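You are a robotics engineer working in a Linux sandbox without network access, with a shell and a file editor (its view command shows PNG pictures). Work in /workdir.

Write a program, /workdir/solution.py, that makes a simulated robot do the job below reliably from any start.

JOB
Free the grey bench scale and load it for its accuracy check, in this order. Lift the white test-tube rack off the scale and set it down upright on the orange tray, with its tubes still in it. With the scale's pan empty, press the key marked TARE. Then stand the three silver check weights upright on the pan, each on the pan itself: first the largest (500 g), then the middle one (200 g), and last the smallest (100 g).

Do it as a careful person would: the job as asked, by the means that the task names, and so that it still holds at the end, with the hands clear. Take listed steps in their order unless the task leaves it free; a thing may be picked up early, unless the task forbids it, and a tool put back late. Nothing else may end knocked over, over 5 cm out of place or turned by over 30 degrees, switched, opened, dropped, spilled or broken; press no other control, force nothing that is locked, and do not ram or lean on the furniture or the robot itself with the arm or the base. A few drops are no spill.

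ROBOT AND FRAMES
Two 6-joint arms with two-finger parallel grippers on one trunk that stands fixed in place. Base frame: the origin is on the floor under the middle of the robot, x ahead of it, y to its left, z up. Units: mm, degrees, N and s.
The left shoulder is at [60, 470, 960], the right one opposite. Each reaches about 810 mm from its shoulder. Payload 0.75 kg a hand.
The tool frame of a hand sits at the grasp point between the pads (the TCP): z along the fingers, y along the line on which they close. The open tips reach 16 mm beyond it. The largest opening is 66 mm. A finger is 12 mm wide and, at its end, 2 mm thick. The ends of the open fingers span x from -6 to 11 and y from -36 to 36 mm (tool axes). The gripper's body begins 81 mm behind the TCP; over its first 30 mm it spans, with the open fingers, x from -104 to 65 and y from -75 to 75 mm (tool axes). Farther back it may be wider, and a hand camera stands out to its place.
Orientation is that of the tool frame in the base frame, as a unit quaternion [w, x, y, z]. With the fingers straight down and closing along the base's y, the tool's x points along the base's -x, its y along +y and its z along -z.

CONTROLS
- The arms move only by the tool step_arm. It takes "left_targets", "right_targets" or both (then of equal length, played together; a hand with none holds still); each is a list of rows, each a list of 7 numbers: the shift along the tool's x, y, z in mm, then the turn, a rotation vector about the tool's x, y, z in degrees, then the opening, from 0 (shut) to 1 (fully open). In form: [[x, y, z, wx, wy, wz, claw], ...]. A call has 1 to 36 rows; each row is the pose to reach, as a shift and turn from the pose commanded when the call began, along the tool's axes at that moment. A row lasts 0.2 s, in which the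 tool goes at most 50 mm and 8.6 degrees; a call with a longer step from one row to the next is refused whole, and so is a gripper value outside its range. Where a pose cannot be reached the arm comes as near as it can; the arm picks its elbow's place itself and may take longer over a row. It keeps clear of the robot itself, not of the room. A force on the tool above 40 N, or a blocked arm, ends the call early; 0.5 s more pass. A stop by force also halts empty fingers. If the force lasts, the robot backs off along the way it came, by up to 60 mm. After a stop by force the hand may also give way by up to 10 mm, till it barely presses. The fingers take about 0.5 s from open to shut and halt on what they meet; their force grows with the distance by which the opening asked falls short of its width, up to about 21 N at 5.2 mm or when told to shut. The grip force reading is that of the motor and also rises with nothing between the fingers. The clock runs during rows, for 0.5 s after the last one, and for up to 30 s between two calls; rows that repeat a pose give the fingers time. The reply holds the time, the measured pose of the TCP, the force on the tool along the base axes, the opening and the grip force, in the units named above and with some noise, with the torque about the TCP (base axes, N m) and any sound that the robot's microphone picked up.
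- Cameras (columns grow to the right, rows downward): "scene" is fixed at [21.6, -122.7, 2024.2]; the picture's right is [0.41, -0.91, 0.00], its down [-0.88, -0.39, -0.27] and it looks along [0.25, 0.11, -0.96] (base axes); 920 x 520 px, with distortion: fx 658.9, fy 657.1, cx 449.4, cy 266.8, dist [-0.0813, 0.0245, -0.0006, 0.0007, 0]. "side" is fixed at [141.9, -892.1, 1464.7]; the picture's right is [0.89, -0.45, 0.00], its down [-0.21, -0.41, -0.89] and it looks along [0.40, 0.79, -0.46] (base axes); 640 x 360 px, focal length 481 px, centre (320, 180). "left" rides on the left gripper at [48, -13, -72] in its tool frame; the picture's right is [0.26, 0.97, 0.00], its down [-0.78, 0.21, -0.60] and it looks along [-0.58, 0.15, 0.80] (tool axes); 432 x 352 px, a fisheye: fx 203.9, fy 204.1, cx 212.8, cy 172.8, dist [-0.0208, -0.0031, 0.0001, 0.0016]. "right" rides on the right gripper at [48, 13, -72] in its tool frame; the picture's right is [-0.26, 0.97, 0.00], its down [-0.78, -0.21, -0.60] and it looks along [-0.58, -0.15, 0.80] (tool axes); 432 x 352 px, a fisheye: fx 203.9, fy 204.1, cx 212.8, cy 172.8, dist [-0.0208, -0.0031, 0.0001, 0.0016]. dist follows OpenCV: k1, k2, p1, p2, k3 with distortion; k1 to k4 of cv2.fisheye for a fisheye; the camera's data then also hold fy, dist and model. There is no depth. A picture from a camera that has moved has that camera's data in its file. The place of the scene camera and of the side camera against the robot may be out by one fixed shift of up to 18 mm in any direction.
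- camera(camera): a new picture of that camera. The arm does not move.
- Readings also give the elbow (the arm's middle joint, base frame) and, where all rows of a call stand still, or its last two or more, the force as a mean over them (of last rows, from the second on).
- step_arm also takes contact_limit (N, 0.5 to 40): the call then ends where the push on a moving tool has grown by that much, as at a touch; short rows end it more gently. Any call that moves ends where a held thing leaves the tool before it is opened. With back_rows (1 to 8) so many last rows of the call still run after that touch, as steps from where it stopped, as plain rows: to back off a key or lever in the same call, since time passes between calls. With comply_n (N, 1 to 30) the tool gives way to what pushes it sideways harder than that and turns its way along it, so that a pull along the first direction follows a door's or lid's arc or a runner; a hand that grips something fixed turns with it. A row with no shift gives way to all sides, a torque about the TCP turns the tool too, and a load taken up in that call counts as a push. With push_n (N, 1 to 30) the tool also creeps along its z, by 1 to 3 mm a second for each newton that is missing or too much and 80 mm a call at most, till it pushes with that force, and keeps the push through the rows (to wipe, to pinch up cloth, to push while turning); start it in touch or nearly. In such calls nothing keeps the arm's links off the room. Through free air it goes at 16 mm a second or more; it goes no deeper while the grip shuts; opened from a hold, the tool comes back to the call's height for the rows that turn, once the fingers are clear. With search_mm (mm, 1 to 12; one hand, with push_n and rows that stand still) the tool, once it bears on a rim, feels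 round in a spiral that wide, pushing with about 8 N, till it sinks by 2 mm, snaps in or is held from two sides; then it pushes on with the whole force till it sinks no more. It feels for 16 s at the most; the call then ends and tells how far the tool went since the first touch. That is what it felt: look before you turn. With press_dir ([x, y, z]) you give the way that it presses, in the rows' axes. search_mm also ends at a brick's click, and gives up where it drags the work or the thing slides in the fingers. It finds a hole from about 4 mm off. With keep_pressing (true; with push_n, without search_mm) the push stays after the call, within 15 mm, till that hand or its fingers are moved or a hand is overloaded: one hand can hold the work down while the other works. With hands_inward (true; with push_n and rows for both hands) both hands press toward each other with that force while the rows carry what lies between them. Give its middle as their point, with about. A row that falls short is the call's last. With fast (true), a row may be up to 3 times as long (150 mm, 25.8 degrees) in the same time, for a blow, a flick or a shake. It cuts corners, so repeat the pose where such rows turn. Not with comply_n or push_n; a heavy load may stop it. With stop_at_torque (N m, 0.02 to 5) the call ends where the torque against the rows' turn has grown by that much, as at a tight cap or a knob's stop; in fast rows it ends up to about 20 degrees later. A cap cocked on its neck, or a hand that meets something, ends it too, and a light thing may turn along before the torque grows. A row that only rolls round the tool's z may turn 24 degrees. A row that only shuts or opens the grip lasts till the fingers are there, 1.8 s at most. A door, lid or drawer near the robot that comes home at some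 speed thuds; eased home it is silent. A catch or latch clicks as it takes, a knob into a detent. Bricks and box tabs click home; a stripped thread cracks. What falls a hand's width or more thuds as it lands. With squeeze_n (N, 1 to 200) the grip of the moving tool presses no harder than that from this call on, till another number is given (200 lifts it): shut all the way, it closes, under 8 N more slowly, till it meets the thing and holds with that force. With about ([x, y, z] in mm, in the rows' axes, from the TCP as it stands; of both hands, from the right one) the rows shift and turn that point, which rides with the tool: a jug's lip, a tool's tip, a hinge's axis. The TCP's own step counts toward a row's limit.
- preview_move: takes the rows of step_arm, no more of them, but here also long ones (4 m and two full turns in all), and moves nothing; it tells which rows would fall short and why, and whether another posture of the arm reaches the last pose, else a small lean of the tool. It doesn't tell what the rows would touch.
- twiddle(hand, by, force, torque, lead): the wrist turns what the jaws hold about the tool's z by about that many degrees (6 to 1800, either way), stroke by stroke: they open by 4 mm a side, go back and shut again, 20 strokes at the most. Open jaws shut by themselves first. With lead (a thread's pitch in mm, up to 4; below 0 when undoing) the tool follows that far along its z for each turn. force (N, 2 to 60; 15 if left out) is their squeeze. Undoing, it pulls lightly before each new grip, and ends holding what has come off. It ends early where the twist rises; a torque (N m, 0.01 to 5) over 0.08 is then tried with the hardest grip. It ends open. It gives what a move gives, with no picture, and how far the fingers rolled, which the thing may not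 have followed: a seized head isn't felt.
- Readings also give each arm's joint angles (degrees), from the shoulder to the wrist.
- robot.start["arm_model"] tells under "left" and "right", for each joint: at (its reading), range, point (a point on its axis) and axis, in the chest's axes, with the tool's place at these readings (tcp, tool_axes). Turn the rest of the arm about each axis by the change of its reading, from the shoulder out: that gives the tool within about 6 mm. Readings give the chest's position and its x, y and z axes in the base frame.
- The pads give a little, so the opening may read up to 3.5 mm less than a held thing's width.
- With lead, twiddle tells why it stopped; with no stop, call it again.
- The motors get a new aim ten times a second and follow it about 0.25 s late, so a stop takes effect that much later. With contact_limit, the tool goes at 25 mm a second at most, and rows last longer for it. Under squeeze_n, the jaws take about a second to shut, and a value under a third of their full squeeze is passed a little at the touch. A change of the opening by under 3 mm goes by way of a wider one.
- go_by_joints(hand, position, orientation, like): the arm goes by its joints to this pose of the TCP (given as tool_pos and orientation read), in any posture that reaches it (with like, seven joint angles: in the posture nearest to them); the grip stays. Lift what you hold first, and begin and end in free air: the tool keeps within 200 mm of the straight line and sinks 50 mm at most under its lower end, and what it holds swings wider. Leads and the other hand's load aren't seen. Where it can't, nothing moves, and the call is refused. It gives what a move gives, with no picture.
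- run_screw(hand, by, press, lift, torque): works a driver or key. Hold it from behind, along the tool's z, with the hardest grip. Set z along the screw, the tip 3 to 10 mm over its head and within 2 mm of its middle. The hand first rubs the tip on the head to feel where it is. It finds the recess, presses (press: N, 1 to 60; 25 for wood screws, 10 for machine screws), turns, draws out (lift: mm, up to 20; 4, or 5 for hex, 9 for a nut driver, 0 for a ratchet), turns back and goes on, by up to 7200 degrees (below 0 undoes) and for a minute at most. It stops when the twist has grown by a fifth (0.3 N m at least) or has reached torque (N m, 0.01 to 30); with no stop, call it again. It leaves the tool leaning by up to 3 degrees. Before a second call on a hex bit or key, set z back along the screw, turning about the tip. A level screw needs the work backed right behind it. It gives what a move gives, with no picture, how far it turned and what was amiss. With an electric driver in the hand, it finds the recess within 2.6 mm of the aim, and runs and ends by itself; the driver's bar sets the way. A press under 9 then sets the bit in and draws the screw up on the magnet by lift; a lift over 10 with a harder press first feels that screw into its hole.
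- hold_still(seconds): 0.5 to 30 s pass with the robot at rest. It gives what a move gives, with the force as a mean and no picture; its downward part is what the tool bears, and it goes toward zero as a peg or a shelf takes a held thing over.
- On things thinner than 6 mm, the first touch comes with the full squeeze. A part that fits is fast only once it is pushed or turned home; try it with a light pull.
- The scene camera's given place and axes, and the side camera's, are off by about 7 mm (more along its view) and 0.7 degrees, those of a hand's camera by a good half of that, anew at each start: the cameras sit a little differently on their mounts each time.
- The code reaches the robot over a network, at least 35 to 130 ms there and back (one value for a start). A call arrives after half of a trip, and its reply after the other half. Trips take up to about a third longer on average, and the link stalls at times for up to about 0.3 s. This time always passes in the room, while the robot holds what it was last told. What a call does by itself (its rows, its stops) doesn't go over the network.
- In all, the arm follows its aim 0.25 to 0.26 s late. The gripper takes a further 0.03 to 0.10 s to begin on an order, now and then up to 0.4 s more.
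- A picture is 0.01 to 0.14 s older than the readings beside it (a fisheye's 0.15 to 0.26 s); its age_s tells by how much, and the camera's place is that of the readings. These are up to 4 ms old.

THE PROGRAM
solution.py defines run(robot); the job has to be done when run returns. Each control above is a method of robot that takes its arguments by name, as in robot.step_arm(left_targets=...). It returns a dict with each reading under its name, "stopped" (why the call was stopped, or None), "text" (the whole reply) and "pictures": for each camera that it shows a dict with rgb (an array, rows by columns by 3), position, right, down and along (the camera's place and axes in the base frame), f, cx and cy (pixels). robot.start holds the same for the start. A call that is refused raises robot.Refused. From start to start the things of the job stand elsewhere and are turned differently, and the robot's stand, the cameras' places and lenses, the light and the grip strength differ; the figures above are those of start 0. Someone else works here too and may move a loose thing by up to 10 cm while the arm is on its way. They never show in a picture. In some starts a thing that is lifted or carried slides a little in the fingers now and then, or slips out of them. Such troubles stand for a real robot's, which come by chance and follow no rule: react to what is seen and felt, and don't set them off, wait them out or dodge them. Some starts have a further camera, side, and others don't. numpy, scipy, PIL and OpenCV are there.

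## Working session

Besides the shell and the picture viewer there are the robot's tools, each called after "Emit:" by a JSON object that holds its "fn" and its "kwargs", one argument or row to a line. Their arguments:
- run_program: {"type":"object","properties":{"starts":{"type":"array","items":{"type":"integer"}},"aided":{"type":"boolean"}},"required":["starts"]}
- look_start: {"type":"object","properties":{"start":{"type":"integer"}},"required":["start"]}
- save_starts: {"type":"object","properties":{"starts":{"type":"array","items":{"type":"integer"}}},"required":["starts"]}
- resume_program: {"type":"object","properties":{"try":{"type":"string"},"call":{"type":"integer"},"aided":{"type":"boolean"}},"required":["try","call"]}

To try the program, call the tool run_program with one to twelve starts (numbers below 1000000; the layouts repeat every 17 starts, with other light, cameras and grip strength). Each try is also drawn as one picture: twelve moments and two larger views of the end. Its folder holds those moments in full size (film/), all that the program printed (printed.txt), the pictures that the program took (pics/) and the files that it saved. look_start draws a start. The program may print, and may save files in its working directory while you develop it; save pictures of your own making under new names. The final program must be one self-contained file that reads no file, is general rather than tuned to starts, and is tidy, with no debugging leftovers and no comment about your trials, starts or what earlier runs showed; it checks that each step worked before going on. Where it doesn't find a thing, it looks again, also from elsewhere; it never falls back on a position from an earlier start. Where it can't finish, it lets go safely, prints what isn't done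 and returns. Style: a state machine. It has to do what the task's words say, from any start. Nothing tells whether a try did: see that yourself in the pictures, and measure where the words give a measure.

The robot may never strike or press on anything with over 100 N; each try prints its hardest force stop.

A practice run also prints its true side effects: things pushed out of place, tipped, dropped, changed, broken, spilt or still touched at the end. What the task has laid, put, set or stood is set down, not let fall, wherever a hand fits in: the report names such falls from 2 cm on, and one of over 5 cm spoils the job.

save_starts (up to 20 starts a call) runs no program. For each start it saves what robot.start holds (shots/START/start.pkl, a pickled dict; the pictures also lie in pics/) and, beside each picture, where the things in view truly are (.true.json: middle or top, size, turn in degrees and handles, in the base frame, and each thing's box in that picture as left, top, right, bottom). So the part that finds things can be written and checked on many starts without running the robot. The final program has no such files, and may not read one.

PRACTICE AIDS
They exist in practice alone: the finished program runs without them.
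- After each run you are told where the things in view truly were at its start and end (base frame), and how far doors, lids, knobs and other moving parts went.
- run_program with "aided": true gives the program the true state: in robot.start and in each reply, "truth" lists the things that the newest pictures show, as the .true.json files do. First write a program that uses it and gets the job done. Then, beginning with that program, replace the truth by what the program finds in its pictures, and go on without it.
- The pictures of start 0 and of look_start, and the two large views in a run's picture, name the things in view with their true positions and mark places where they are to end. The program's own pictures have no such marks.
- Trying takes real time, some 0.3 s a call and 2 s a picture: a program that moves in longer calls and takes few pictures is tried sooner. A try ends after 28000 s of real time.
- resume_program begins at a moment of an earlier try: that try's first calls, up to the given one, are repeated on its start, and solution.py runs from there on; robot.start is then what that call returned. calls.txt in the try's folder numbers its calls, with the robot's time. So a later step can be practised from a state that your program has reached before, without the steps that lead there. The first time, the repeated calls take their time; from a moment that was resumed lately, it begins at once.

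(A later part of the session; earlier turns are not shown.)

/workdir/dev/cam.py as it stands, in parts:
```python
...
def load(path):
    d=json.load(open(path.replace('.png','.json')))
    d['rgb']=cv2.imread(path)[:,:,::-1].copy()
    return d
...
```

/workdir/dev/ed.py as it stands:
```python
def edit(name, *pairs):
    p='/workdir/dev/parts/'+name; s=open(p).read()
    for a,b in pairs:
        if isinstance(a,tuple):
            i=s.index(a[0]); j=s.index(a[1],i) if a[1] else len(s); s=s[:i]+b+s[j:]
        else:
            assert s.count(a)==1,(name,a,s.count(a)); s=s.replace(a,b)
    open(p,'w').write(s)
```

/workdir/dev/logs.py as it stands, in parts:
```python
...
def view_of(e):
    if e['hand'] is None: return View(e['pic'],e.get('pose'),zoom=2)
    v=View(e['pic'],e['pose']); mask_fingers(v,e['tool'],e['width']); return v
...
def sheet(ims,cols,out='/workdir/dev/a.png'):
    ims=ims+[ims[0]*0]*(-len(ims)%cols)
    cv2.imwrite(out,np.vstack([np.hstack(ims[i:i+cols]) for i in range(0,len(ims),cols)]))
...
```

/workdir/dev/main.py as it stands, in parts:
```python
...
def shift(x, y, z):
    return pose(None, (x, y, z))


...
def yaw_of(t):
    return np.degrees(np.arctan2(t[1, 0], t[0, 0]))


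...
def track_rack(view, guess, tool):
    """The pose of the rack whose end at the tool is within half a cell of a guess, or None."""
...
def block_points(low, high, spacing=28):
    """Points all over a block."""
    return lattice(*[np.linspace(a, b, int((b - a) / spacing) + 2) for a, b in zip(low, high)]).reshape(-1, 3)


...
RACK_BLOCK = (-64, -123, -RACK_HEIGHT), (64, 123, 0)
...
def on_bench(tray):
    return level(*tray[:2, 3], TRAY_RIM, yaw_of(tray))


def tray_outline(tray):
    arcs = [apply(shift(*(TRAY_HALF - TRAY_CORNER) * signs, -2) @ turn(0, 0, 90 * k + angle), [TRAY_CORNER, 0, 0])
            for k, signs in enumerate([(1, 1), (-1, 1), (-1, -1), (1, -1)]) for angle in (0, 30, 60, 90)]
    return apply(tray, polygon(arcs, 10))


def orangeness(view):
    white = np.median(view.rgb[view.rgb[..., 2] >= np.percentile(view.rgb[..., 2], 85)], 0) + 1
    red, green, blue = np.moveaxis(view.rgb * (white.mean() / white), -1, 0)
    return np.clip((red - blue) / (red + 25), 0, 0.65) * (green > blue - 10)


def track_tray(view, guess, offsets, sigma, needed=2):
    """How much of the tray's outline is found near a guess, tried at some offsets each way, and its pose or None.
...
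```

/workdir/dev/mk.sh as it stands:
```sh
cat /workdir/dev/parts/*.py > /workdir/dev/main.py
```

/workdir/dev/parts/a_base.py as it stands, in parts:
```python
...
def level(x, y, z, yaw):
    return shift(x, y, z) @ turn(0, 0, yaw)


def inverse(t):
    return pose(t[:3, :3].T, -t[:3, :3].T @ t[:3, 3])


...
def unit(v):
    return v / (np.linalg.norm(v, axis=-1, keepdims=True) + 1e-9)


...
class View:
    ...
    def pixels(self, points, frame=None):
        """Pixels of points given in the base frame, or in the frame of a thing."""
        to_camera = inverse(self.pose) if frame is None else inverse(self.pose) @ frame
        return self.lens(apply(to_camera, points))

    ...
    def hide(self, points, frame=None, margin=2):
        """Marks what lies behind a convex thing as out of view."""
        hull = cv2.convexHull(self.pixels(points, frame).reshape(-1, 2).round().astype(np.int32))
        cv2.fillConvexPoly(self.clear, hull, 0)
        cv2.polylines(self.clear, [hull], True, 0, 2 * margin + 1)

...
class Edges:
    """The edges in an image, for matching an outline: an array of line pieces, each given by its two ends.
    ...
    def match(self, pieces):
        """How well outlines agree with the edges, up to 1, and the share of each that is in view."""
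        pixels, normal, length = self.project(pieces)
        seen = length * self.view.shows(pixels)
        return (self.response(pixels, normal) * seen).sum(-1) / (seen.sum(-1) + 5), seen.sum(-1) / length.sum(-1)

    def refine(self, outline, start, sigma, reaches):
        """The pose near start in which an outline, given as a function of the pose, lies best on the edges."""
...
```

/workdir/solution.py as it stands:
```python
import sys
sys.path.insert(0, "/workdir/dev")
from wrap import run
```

```bash
cd /workdir/dev; cat > t_trk.py <<'EOF'
from logs import *
def P(t): return level(*t['centre'],t['yaw'])
ims=[]
for run in ['030_start122','030_start132','028_start116','023_start98','028_start110']:
    L=pickle.load(open(f'/workdir/runs/{run}/log.pkl','rb'))
    S=[e for e in L if e['tag']=='set_rack' and e['hand']][-4:]
    for e,nx in zip(S,S[1:]):
        v=view_of(e); rack=e['tool']@e['load']['held']; known=e['room']['tray']
        v.hide(block_points(*RACK_BLOCK),rack)
        edges=Edges(v,orangeness(v),0.015)
        out=[]
        for offs in ([0],(0,-10,10)):
            sc,t=track_tray(v,known,offs,[6,6,2,.5,.5,.7],1)
            out.append((round(float(sc),3),None if t is None else (inverse(known)@t)[:2,3]))
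        fit=edges.refine(tray_outline,known,[6,6,2,.5,.5,.7],[14,7,3])
        runs=np.abs(unit(np.diff(tray_outline(np.eye(4)),axis=1)[:,0]))
        ag=np.round([edges.match(tray_outline(fit)[runs[:,a]>.5]) for a in (0,1)],2).tolist()
        T=e['truth']; tr=(inverse(P(T['orange tray']))@P(T['test-tube rack']))[:2,3]
        print(run,e['n'],out,(inverse(known)@fit)[:2,3],ag,'believed',(inverse(known)@rack)[:2,3],'true',tr)
        if run.endswith('122'):
            im=v.rgb.clip(0,255).astype(np.uint8)[:,:,::-1].copy(); im=cv2.resize(im,None,fx=1.5,fy=1.5)
            for p in v.pixels(tray_outline(fit).reshape(-1,3)): cv2.circle(im,tuple(int(a*1.5) for a in p),1,(0,255,0),-1)
            for p in v.pixels(tray_outline(known).reshape(-1,3)): cv2.circle(im,tuple(int(a*1.5) for a in p),1,(255,0,0),-1)
            ims.append(im[:300])
sheet(ims,2)
EOF
python t_trk.py; grep -n "class Edges" -A75 parts/a_base.py
```

```text
030_start122 92 [(0.0, None), (0.033, array([  5.3, -15.9]))] [-0.  -0.4] [[0.0, 0.13], [-0.0, 0.03]] believed [0.1 1.9] true [  7.7 -16.7]
030_start122 99 [(0.0, None), (0.029, array([  5.8, -15.4]))] [-0.5  1.1] [[-0.0, 0.13], [-0.0, 0.03]] believed [-0.6  0.7] true [  7.6 -13.9]
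030_start122 102 [(0.0, None), (0.032, array([  5.6, -15.2]))] [-0.  -0.1] [[0.01, 0.14], [0.01, 0.04]] believed [-0.7  0.1] true [  8.2 -13.2]
030_start132 56 [(0.032, array([-2.3, -9.4])), (0.032, array([-3.3, -9.9]))] [-2.3 -9.4] [[0.69, 0.12], [0.42, 0.01]] believed [-0.9  0. ] true [-1.  7.]
030_start132 59 [(0.043, array([0.8, 0. ])), (0.043, array([1.4, 0.4]))] [0.8 0. ] [[0.71, 0.13], [0.63, 0.03]] believed [-0.  -1.2] true [-3. -2.]
030_start132 64 [(0.042, array([-1.3, -0.6])), (0.044, array([ 0.5, -0.7]))] [-1.3 -0.6] [[0.69, 0.16], [0.34, 0.01]] believed [-1.  -0.1] true [-3. -2.]
028_start116 93 [(0.028, array([ 0.7, -2.5])), (0.037, array([ 0.5, -2.9]))] [ 0.7 -2.5] [[0.7, 0.1], [0.57, 0.02]] believed [1.9 1.2] true [2. 0.]
028_start116 96 [(0.034, array([ 0.3, -0.5])), (0.034, array([ 0.7, -0.6]))] [ 0.3 -0.5] [[0.7, 0.1], [0.65, 0.03]] believed [ 0.4 -0.5] true [ 1. -4.]
028_start116 98 [(0.036, array([-0.3, -0.2])), (0.046, array([-0.6, -0.3]))] [-0.3 -0.2] [[0.72, 0.1], [0.66, 0.04]] believed [ 0.6 -0.2] true [ 2. -5.]
023_start98 57 [(0.034, array([ 0.6, -2.4])), (0.044, array([ 0.7, -2.2]))] [ 0.6 -2.4] [[0.7, 0.1], [0.63, 0.04]] believed [0.1 0.7] true [-1.  1.]
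023_start98 62 [(0.047, array([0.1, 0.4])), (0.047, array([0.1, 0.1]))] [0.1 0.4] [[0.7, 0.13], [0.6, 0.05]] believed [ 0.4 -0.8] true [ 0. -3.]
023_start98 67 [(0.045, array([ 0.6, -0.9])), (0.046, array([ 0.6, -1.2]))] [ 0.6 -0.9] [[0.72, 0.13], [0.65, 0.04]] believed [1.3 1.3] true [1. 0.]
028_start110 90 [(0.038, array([ 0.8, -2. ])), (0.038, array([ 0.8, -2. ]))] [ 0.8 -2. ] [[0.72, 0.13], [0.57, 0.02]] believed [-2.2  2.6] true [-4.5  2.1]
028_start110 93 [(0.049, array([-0.1, -0.9])), (0.049, array([-0. , -1.1]))] [-0.1 -0.9] [[0.74, 0.17], [0.58, 0.02]] believed [ 0.6 -0.3] true [-1.5 -2.4]
028_start110 97 [(0.051, array([-0.1,  0.2])), (0.052, array([0.2, 0.2]))] [-0.1  0.2] [[0.74, 0.18], [0.59, 0.02]] believed [-0.2 -0.2] true [-1.3 -3.4]
174:class Edges:
175-    """The edges in an image, for matching an outline: an array of line pieces, each given by its two ends.
176-
177-    Where the edges are signed, the brighter side lies to the left of each piece."""
178-
179-    def __init__(self, view, image, faint, signed=True):
180-        self.view, self.power = view, 1 if signed else 2
181-        dx, dy = (ndimage.gaussian_filter(image, 0.7, order=order) / faint for order in ((0, 1), (1, 0)))
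182-        steep = np.hypot(dx, dy) + 1e-6
183-        sharp = np.maximum(steep - 0.9 * cv2.GaussianBlur(steep, (0, 0), 2.5), 0)  # soft shadows drop out
184-        field = ((dx + 1j * dy) / steep) ** self.power * sharp / (sharp + 1)
185-        self.field = cv2.GaussianBlur(np.dstack([field.real, field.imag]).astype(np.float32), (0, 0), 0.7)
186-
187-    def project(self, pieces):
188-        """Middles, unit normals and lengths of line pieces in the picture."""
189-        ends = self.view.pixels(pieces)
190-        along = ends[..., 1, :] - ends[..., 0, :]
191-        return ends.mean(-2), unit(along)[..., ::-1] * [1, -1], np.linalg.norm(along, axis=-1)
192-
193-    def response(self, pixels, normal):
194-        wanted = (normal @ [1, 1j]) ** self.power
195-        field = self.view.sample(self.field, pixels)
196-        return field[..., 0] * wanted.real + field[..., 1] * wanted.imag
197-
198-    def match(self, pieces):
199-        """How well outlines agree with the edges, up to 1, and the share of each that is in view."""
200-        pixels, normal, length = self.project(pieces)
201-        seen = length * self.view.shows(pixels)
202-        return (self.response(pixels, normal) * seen).sum(-1) / (seen.sum(-1) + 5), seen.sum(-1) / length.sum(-1)
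203-
204-    def refine(self, outline, start, sigma, reaches):
205-        """The pose near start in which an outline, given as a function of the pose, lies best on the edges."""
206-        frame = start
207-        for reach in reaches:
208-            pieces = apply(inverse(frame), outline(frame))
209-            pixels, normal, length = self.project(apply(frame, pieces))
210-            offsets = np.linspace(-1, 1, 33)[:, None]
211-            tries = pixels + reach * offsets[..., None] * normal
212-            response = self.response(tries, normal)
213-            best = (response * (1 - 0.25 * offsets ** 2)).argmax(0), np.arange(len(pixels))
214-            weight = (3 * np.maximum(response[best], 0) * self.view.shows(tries).all(0)
215-                      * np.sqrt(np.minimum(length / 6, 1)))
216-            frame = fit_pose(lambda t: ((self.project(apply(t, pieces))[0] - tries[best]) * normal).sum(1) * weight,
217-                             start, sigma)
218-        return frame
219-
220-
221-def polygon(corners, step):
222-    """The outline through corners and back to the first, in pieces no longer than step."""
223-    corners = np.array(corners, float)
224-    points = np.concatenate([np.linspace(a, b, int(np.ceil(np.linalg.norm(b - a) / step)), endpoint=False)
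225-                             for a, b in zip(corners, np.roll(corners, -1, 0))])
226-    return np.stack([points, np.roll(points, -1, 0)], 1)
227-
228-
229-def rectangle(x0, x1, y0, y1, z, step):
230-    """The outline of a bright rectangle."""
231-    return polygon([(x0, y0, z), (x1, y0, z), (x1, y1, z), (x0, y1, z)], step)
232-
233-
234-def flattened(view, image, plane, half, step):
235-    """An image as it lies on a plane: its values, which of them are in view, and their places on the plane."""
236-    places = lattice(*[np.arange(-h, h + 0.1, step) for h in half], [0])[:, :, 0]
237-    pixels = view.pixels(places, plane)
238-    return view.sample(image, pixels), view.shows(pixels), places
239-
240-
241-def best_stamp(flat, places, stamp, yaws):
242-    """The score and pose on the plane at which a pattern, given as a function of x and y, best fits a flat image."""
243-    step = places[1, 0, 0] - places[0, 0, 0]
244-    patch = lattice(*[np.arange(-int(200 / step), int(200 / step) + 1) * step] * 2, [0])[:, :, 0]
245-    found = []
246-    for yaw in yaws:
247-        kernel = stamp(*np.abs(apply(turn(0, 0, -yaw), patch)[..., :2]).transpose(2, 0, 1)).astype(np.float32)
248-        scores = cv2.filter2D(flat.astype(np.float32), -1, kernel / np.abs(kernel).sum(),
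249-                              borderType=cv2.BORDER_CONSTANT)
```

```bash
cd /workdir/dev; cat > t_trk2.py <<'EOF'
from logs import *
import time
def P(t): return level(*t['centre'],t['yaw'])
R={k:[] for k in range(3)}; OFF=([0],(0,-10,10),(0,-13,13)); TT=[0,0,0]
for f in sorted(glob.glob('/workdir/runs/0[23][0-9]_*/log.pkl')):
    run=f.split('/')[-2]
    if run[:3] not in('023','026','028','030'): continue
    L=pickle.load(open(f,'rb'))
    S=[e for e in L if e['tag']=='set_rack' and e['hand']][-4:-1]; del L
    for e in S:
        T=e['truth']
        if 'orange tray' not in T or not e['load']: continue
        v=view_of(e); rack=e['tool']@e['load']['held']; known=e['room']['tray']
        r2=track_rack(v,rack,e['tool']); rack=rack if r2 is None else r2
        v.hide(block_points(*RACK_BLOCK),rack)
        tr=(inverse(P(T['test-tube rack']))@P(T['orange tray']))[:2,3]
        sg=np.sign(P(T['test-tube rack'])[:3,0]@rack[:3,0])
        row=[]
        for k,offs in enumerate(OFF):
            t0=time.time(); sc,t=track_tray(v,known,offs,[6,6,2,.5,.5,.7],1); TT[k]+=time.time()-t0
            est=known if t is None else t
            foot=rack@shift(0,0,-35)
            err=(inverse(level(*foot[:3,3],yaw_of(rack)))@est)[:2,3]*sg-tr; R[k].append(err); row.append(err)
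        if np.abs(row).max()>5: print(run,e['n'],*row)
for k in R: a=np.abs(R[k]); print(OFF[k],len(a),'mean',a.mean(0),'max',a.max(0),'s each',round(TT[k]/len(a),2))
EOF
python t_trk2.py
```

```text
023_start69 89 [-0.9 -0.4] [-5.4 -0.8] [-5.2 -0.7]
026_start102 91 [-1.2  0.4] [-4.8  0.5] [-5.1 -0.1]
026_start108 88 [-1.   1.3] [-3.3  1.2] [11.7  1.3]
028_start119 90 [2.4 1. ] [-0.4  1.1] [15.4  1. ]
028_start119 92 [2.2 1.8] [-2.2  1.5] [15.2  1.7]
030_start122 92 [  6.8 -13.3] [1.5 2.5] [1.8 2.7]
030_start122 99 [  7.1 -13. ] [1.3 2.4] [1.2 2.1]
030_start122 102 [  7.7 -13.1] [2.  2.1] [2.1 2.2]
030_start125 95 [-3.2  2.5] [-3.6  3. ] [-5.6  2.4]
030_start125 99 [-3.1  1.5] [-4.9  1.9] [-5.7  1.6]
030_start131 85 [-1.8  1.3] [-4.3  1.3] [-6.3  1.2]
[0] 144 mean [1.3 1.3] max [ 7.7 13.3] s each 0.06
(0, -10, 10) 144 mean [1.4 1.1] max [5.4 4.8] s each 0.51
(0, -13, 13) 144 mean [1.7 1.1] max [15.4  4.2] s each 0.49
```

```bash
cd /workdir/dev; python - <<'EOF'
from ed import edit
edit('r_job',("""            tray = track_tray(view, room.tray, [0], [6, 6, 2, 0.5, 0.5, 0.7], 1 if seen else 2)[1]
            if tray is not None:
                room.tray = on_bench(tray)
            elif height > 20 and not seen:
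""","""            for offsets in ([0], (0, -10, 10)):
                tray = track_tray(view, room.tray, offsets, [6, 6, 2, 0.5, 0.5, 0.7], 1 if seen else 2)[1]
                if tray is not None:
                    room.tray = on_bench(tray)
                    break
            if tray is None and height > 20 and not seen:
"""))
EOF
cd ..; sh dev/mk.sh; cp dev/main.py solution.py; cp dev/main.py dev/main_031.py; python -c "import solution; print('ok')"; awk 'length>120' solution.py | wc -l; grep -n "open(\|pickle\|truth\|start[0-9]\|import " solution.py; sed -n 1,173p dev/parts/a_base.py
```

```text
ok
0
2:import contextlib
3:import itertools
4:from dataclasses import dataclass
6:import cv2
7:import numpy as np
8:from scipy import ndimage
9:from scipy.optimize import least_squares
10:from scipy.spatial.transform import Rotation
"""Free the bench scale, tare it and load it with its three check weights."""
import contextlib
import itertools
from dataclasses import dataclass

import cv2
import numpy as np
from scipy import ndimage
from scipy.optimize import least_squares
from scipy.spatial.transform import Rotation

# ---------------------------------------------------------------- geometry
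# Poses are 4 x 4 matrices; lengths are in mm and angles in degrees.


def pose(rotation=None, position=(0, 0, 0)):
    t = np.eye(4)
    if rotation is not None:
        t[:3, :3] = rotation
    t[:3, 3] = position
    return t


def shift(x, y, z):
    return pose(None, (x, y, z))


def turn(x, y, z):
    """The turn given by a rotation vector."""
    return pose(Rotation.from_rotvec([x, y, z], degrees=True).as_matrix())


def level(x, y, z, yaw):
    return shift(x, y, z) @ turn(0, 0, yaw)


def inverse(t):
    return pose(t[:3, :3].T, -t[:3, :3].T @ t[:3, 3])


def apply(t, points):
    return np.asarray(points, float) @ t[:3, :3].T + t[:3, 3]


def carried(frames, points):
    """The points as each of an array of poses carries them."""
    flat = points.reshape(-1, 3) @ np.swapaxes(frames[..., :3, :3], -1, -2) + frames[..., None, :3, 3]
    return flat.reshape(frames.shape[:-2] + points.shape)


def moved(frames, shifts):
    """Copies of poses, shifted along the base axes."""
    return frames + np.einsum("...i,ij,k->...jk", shifts, np.eye(3, 4), [0, 0, 0, 1])


def twist(t):
    """A pose as shift and rotation vector."""
    return np.r_[t[:3, 3], Rotation.from_matrix(t[:3, :3]).as_rotvec(degrees=True)]


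def untwist(v):
    return shift(*v[:3]) @ turn(*v[3:])


def gap(a, b):
    """Distance and angle between two poses."""
    v = twist(inverse(a) @ b)
    return np.linalg.norm(v[:3]), np.linalg.norm(v[3:])


def yaw_of(t):
    return np.degrees(np.arctan2(t[1, 0], t[0, 0]))


def levelled(t):
    return level(*t[:3, 3], yaw_of(t))


def tilt_of(t):
    return np.degrees(np.arccos(np.clip(t[2, 2], -1, 1)))


def wrap(angle, period=360):
    return (angle + period / 2) % period - period / 2


def unit(v):
    return v / (np.linalg.norm(v, axis=-1, keepdims=True) + 1e-9)


def lattice(*axes):
    """All combinations of the given coordinates, as an array of points."""
    return np.stack(np.meshgrid(*axes, indexing="ij"), -1).astype(float)


# ---------------------------------------------------------------- pictures


class View:
    """A picture with its lens and the pose of its camera."""

    def __init__(self, picture, camera_pose=None, zoom=1):
        self.fisheye = picture.get("model") == "fisheye"
        self.rgb = cv2.resize(picture["rgb"], None, fx=zoom, fy=zoom, interpolation=cv2.INTER_CUBIC).astype(np.float32)
        self.grey = self.rgb.mean(2)
        self.focal = zoom * np.array([picture["f"], picture.get("fy", picture["f"])])
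        self.centre = zoom * np.array([picture["cx"], picture["cy"]]) + (zoom - 1) / 2
        self.dist = np.array(picture.get("dist", [0.0] * 5), float)
        axes = np.array([picture["right"], picture["down"], picture["along"]]).T
        stated = pose(Rotation.from_matrix(axes).as_matrix(), picture["position"])
        self.pose = stated if camera_pose is None else camera_pose
        self.clear = np.ones(self.grey.shape, np.float32)
        if self.fisheye:
            rows, cols = np.indices(self.grey.shape)
            self.clear[np.hypot(cols - self.centre[0], rows - self.centre[1]) > self.focal[0]] = 0

    def lens(self, points):
        """Pixels of points given in the camera's own frame."""
        xy, z, k = points[..., :2], points[..., 2:], self.dist
        if self.fisheye:
            r = np.linalg.norm(xy, axis=-1, keepdims=True) + 1e-9
            a = np.minimum(np.arctan2(r, z), 1.5)
            s = a * a
            xy = xy / r * a * (1 + s * (k[0] + s * (k[1] + s * (k[2] + s * k[3]))))
        else:
            xy = np.clip(xy / np.maximum(z, 1e-3), -1.6, 1.6)
            s = (xy * xy).sum(-1, keepdims=True)
            cross = 2 * xy.prod(-1, keepdims=True)
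            xy = (xy * (1 + s * (k[0] + s * (k[1] + s * k[4])))
                  + cross * k[[2, 3]] + (s + 2 * xy * xy) * k[[3, 2]])
        return xy * self.focal + self.centre

    def pixels(self, points, frame=None):
        """Pixels of points given in the base frame, or in the frame of a thing."""
        to_camera = inverse(self.pose) if frame is None else inverse(self.pose) @ frame
        return self.lens(apply(to_camera, points))

    def sample(self, image, pixels):
        """Values of an image at pixels; zero outside it."""
        flat = pixels.reshape(-1, 2).astype(np.float32)
        padded = np.resize(flat, (len(flat) // 1024 + 1, 1024, 2))
        values = cv2.remap(image, padded, None, cv2.INTER_LINEAR)
        return values.reshape(-1, *image.shape[2:])[:len(flat)].reshape(pixels.shape[:-1] + image.shape[2:])

    def hide(self, points, frame=None, margin=2):
        """Marks what lies behind a convex thing as out of view."""
        hull = cv2.convexHull(self.pixels(points, frame).reshape(-1, 2).round().astype(np.int32))
        cv2.fillConvexPoly(self.clear, hull, 0)
        cv2.polylines(self.clear, [hull], True, 0, 2 * margin + 1)

    def shows(self, pixels):
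        return self.sample(self.clear, pixels) > 0.99


LEVEL = [10, 10, 0.1, 0.01, 0.01, 3]  # the spread of a pose whose height is known and which stands level


def fit_pose(residuals, start, sigma):
    """The pose near start with the least residuals; sigma holds the spread of its six parts."""
    sigma = np.array(sigma, float)

    def cost(v):
        return np.r_[residuals(start @ untwist(v * sigma)), v]

    return start @ untwist(least_squares(cost, np.zeros(6), loss="soft_l1", max_nfev=15).x * sigma)


def normals(view, frame, points, tangents):
    """Unit normals, in the picture, of lines that pass through points."""
    along = unit(view.pixels(points + tangents, frame) - view.pixels(points, frame))
    return along[..., ::-1] * [1, -1]

Traceback (most recent call last):
  File "<stdin>", line 2, in <module>
  File "/workdir/dev/ed.py", line 2, in edit
    p='/workdir/dev/parts/'+name; s=open(p).read()
                                    ~~~~^^^
FileNotFoundError: [Errno 2] No such file or directory: '/workdir/dev/parts/r_job'
```

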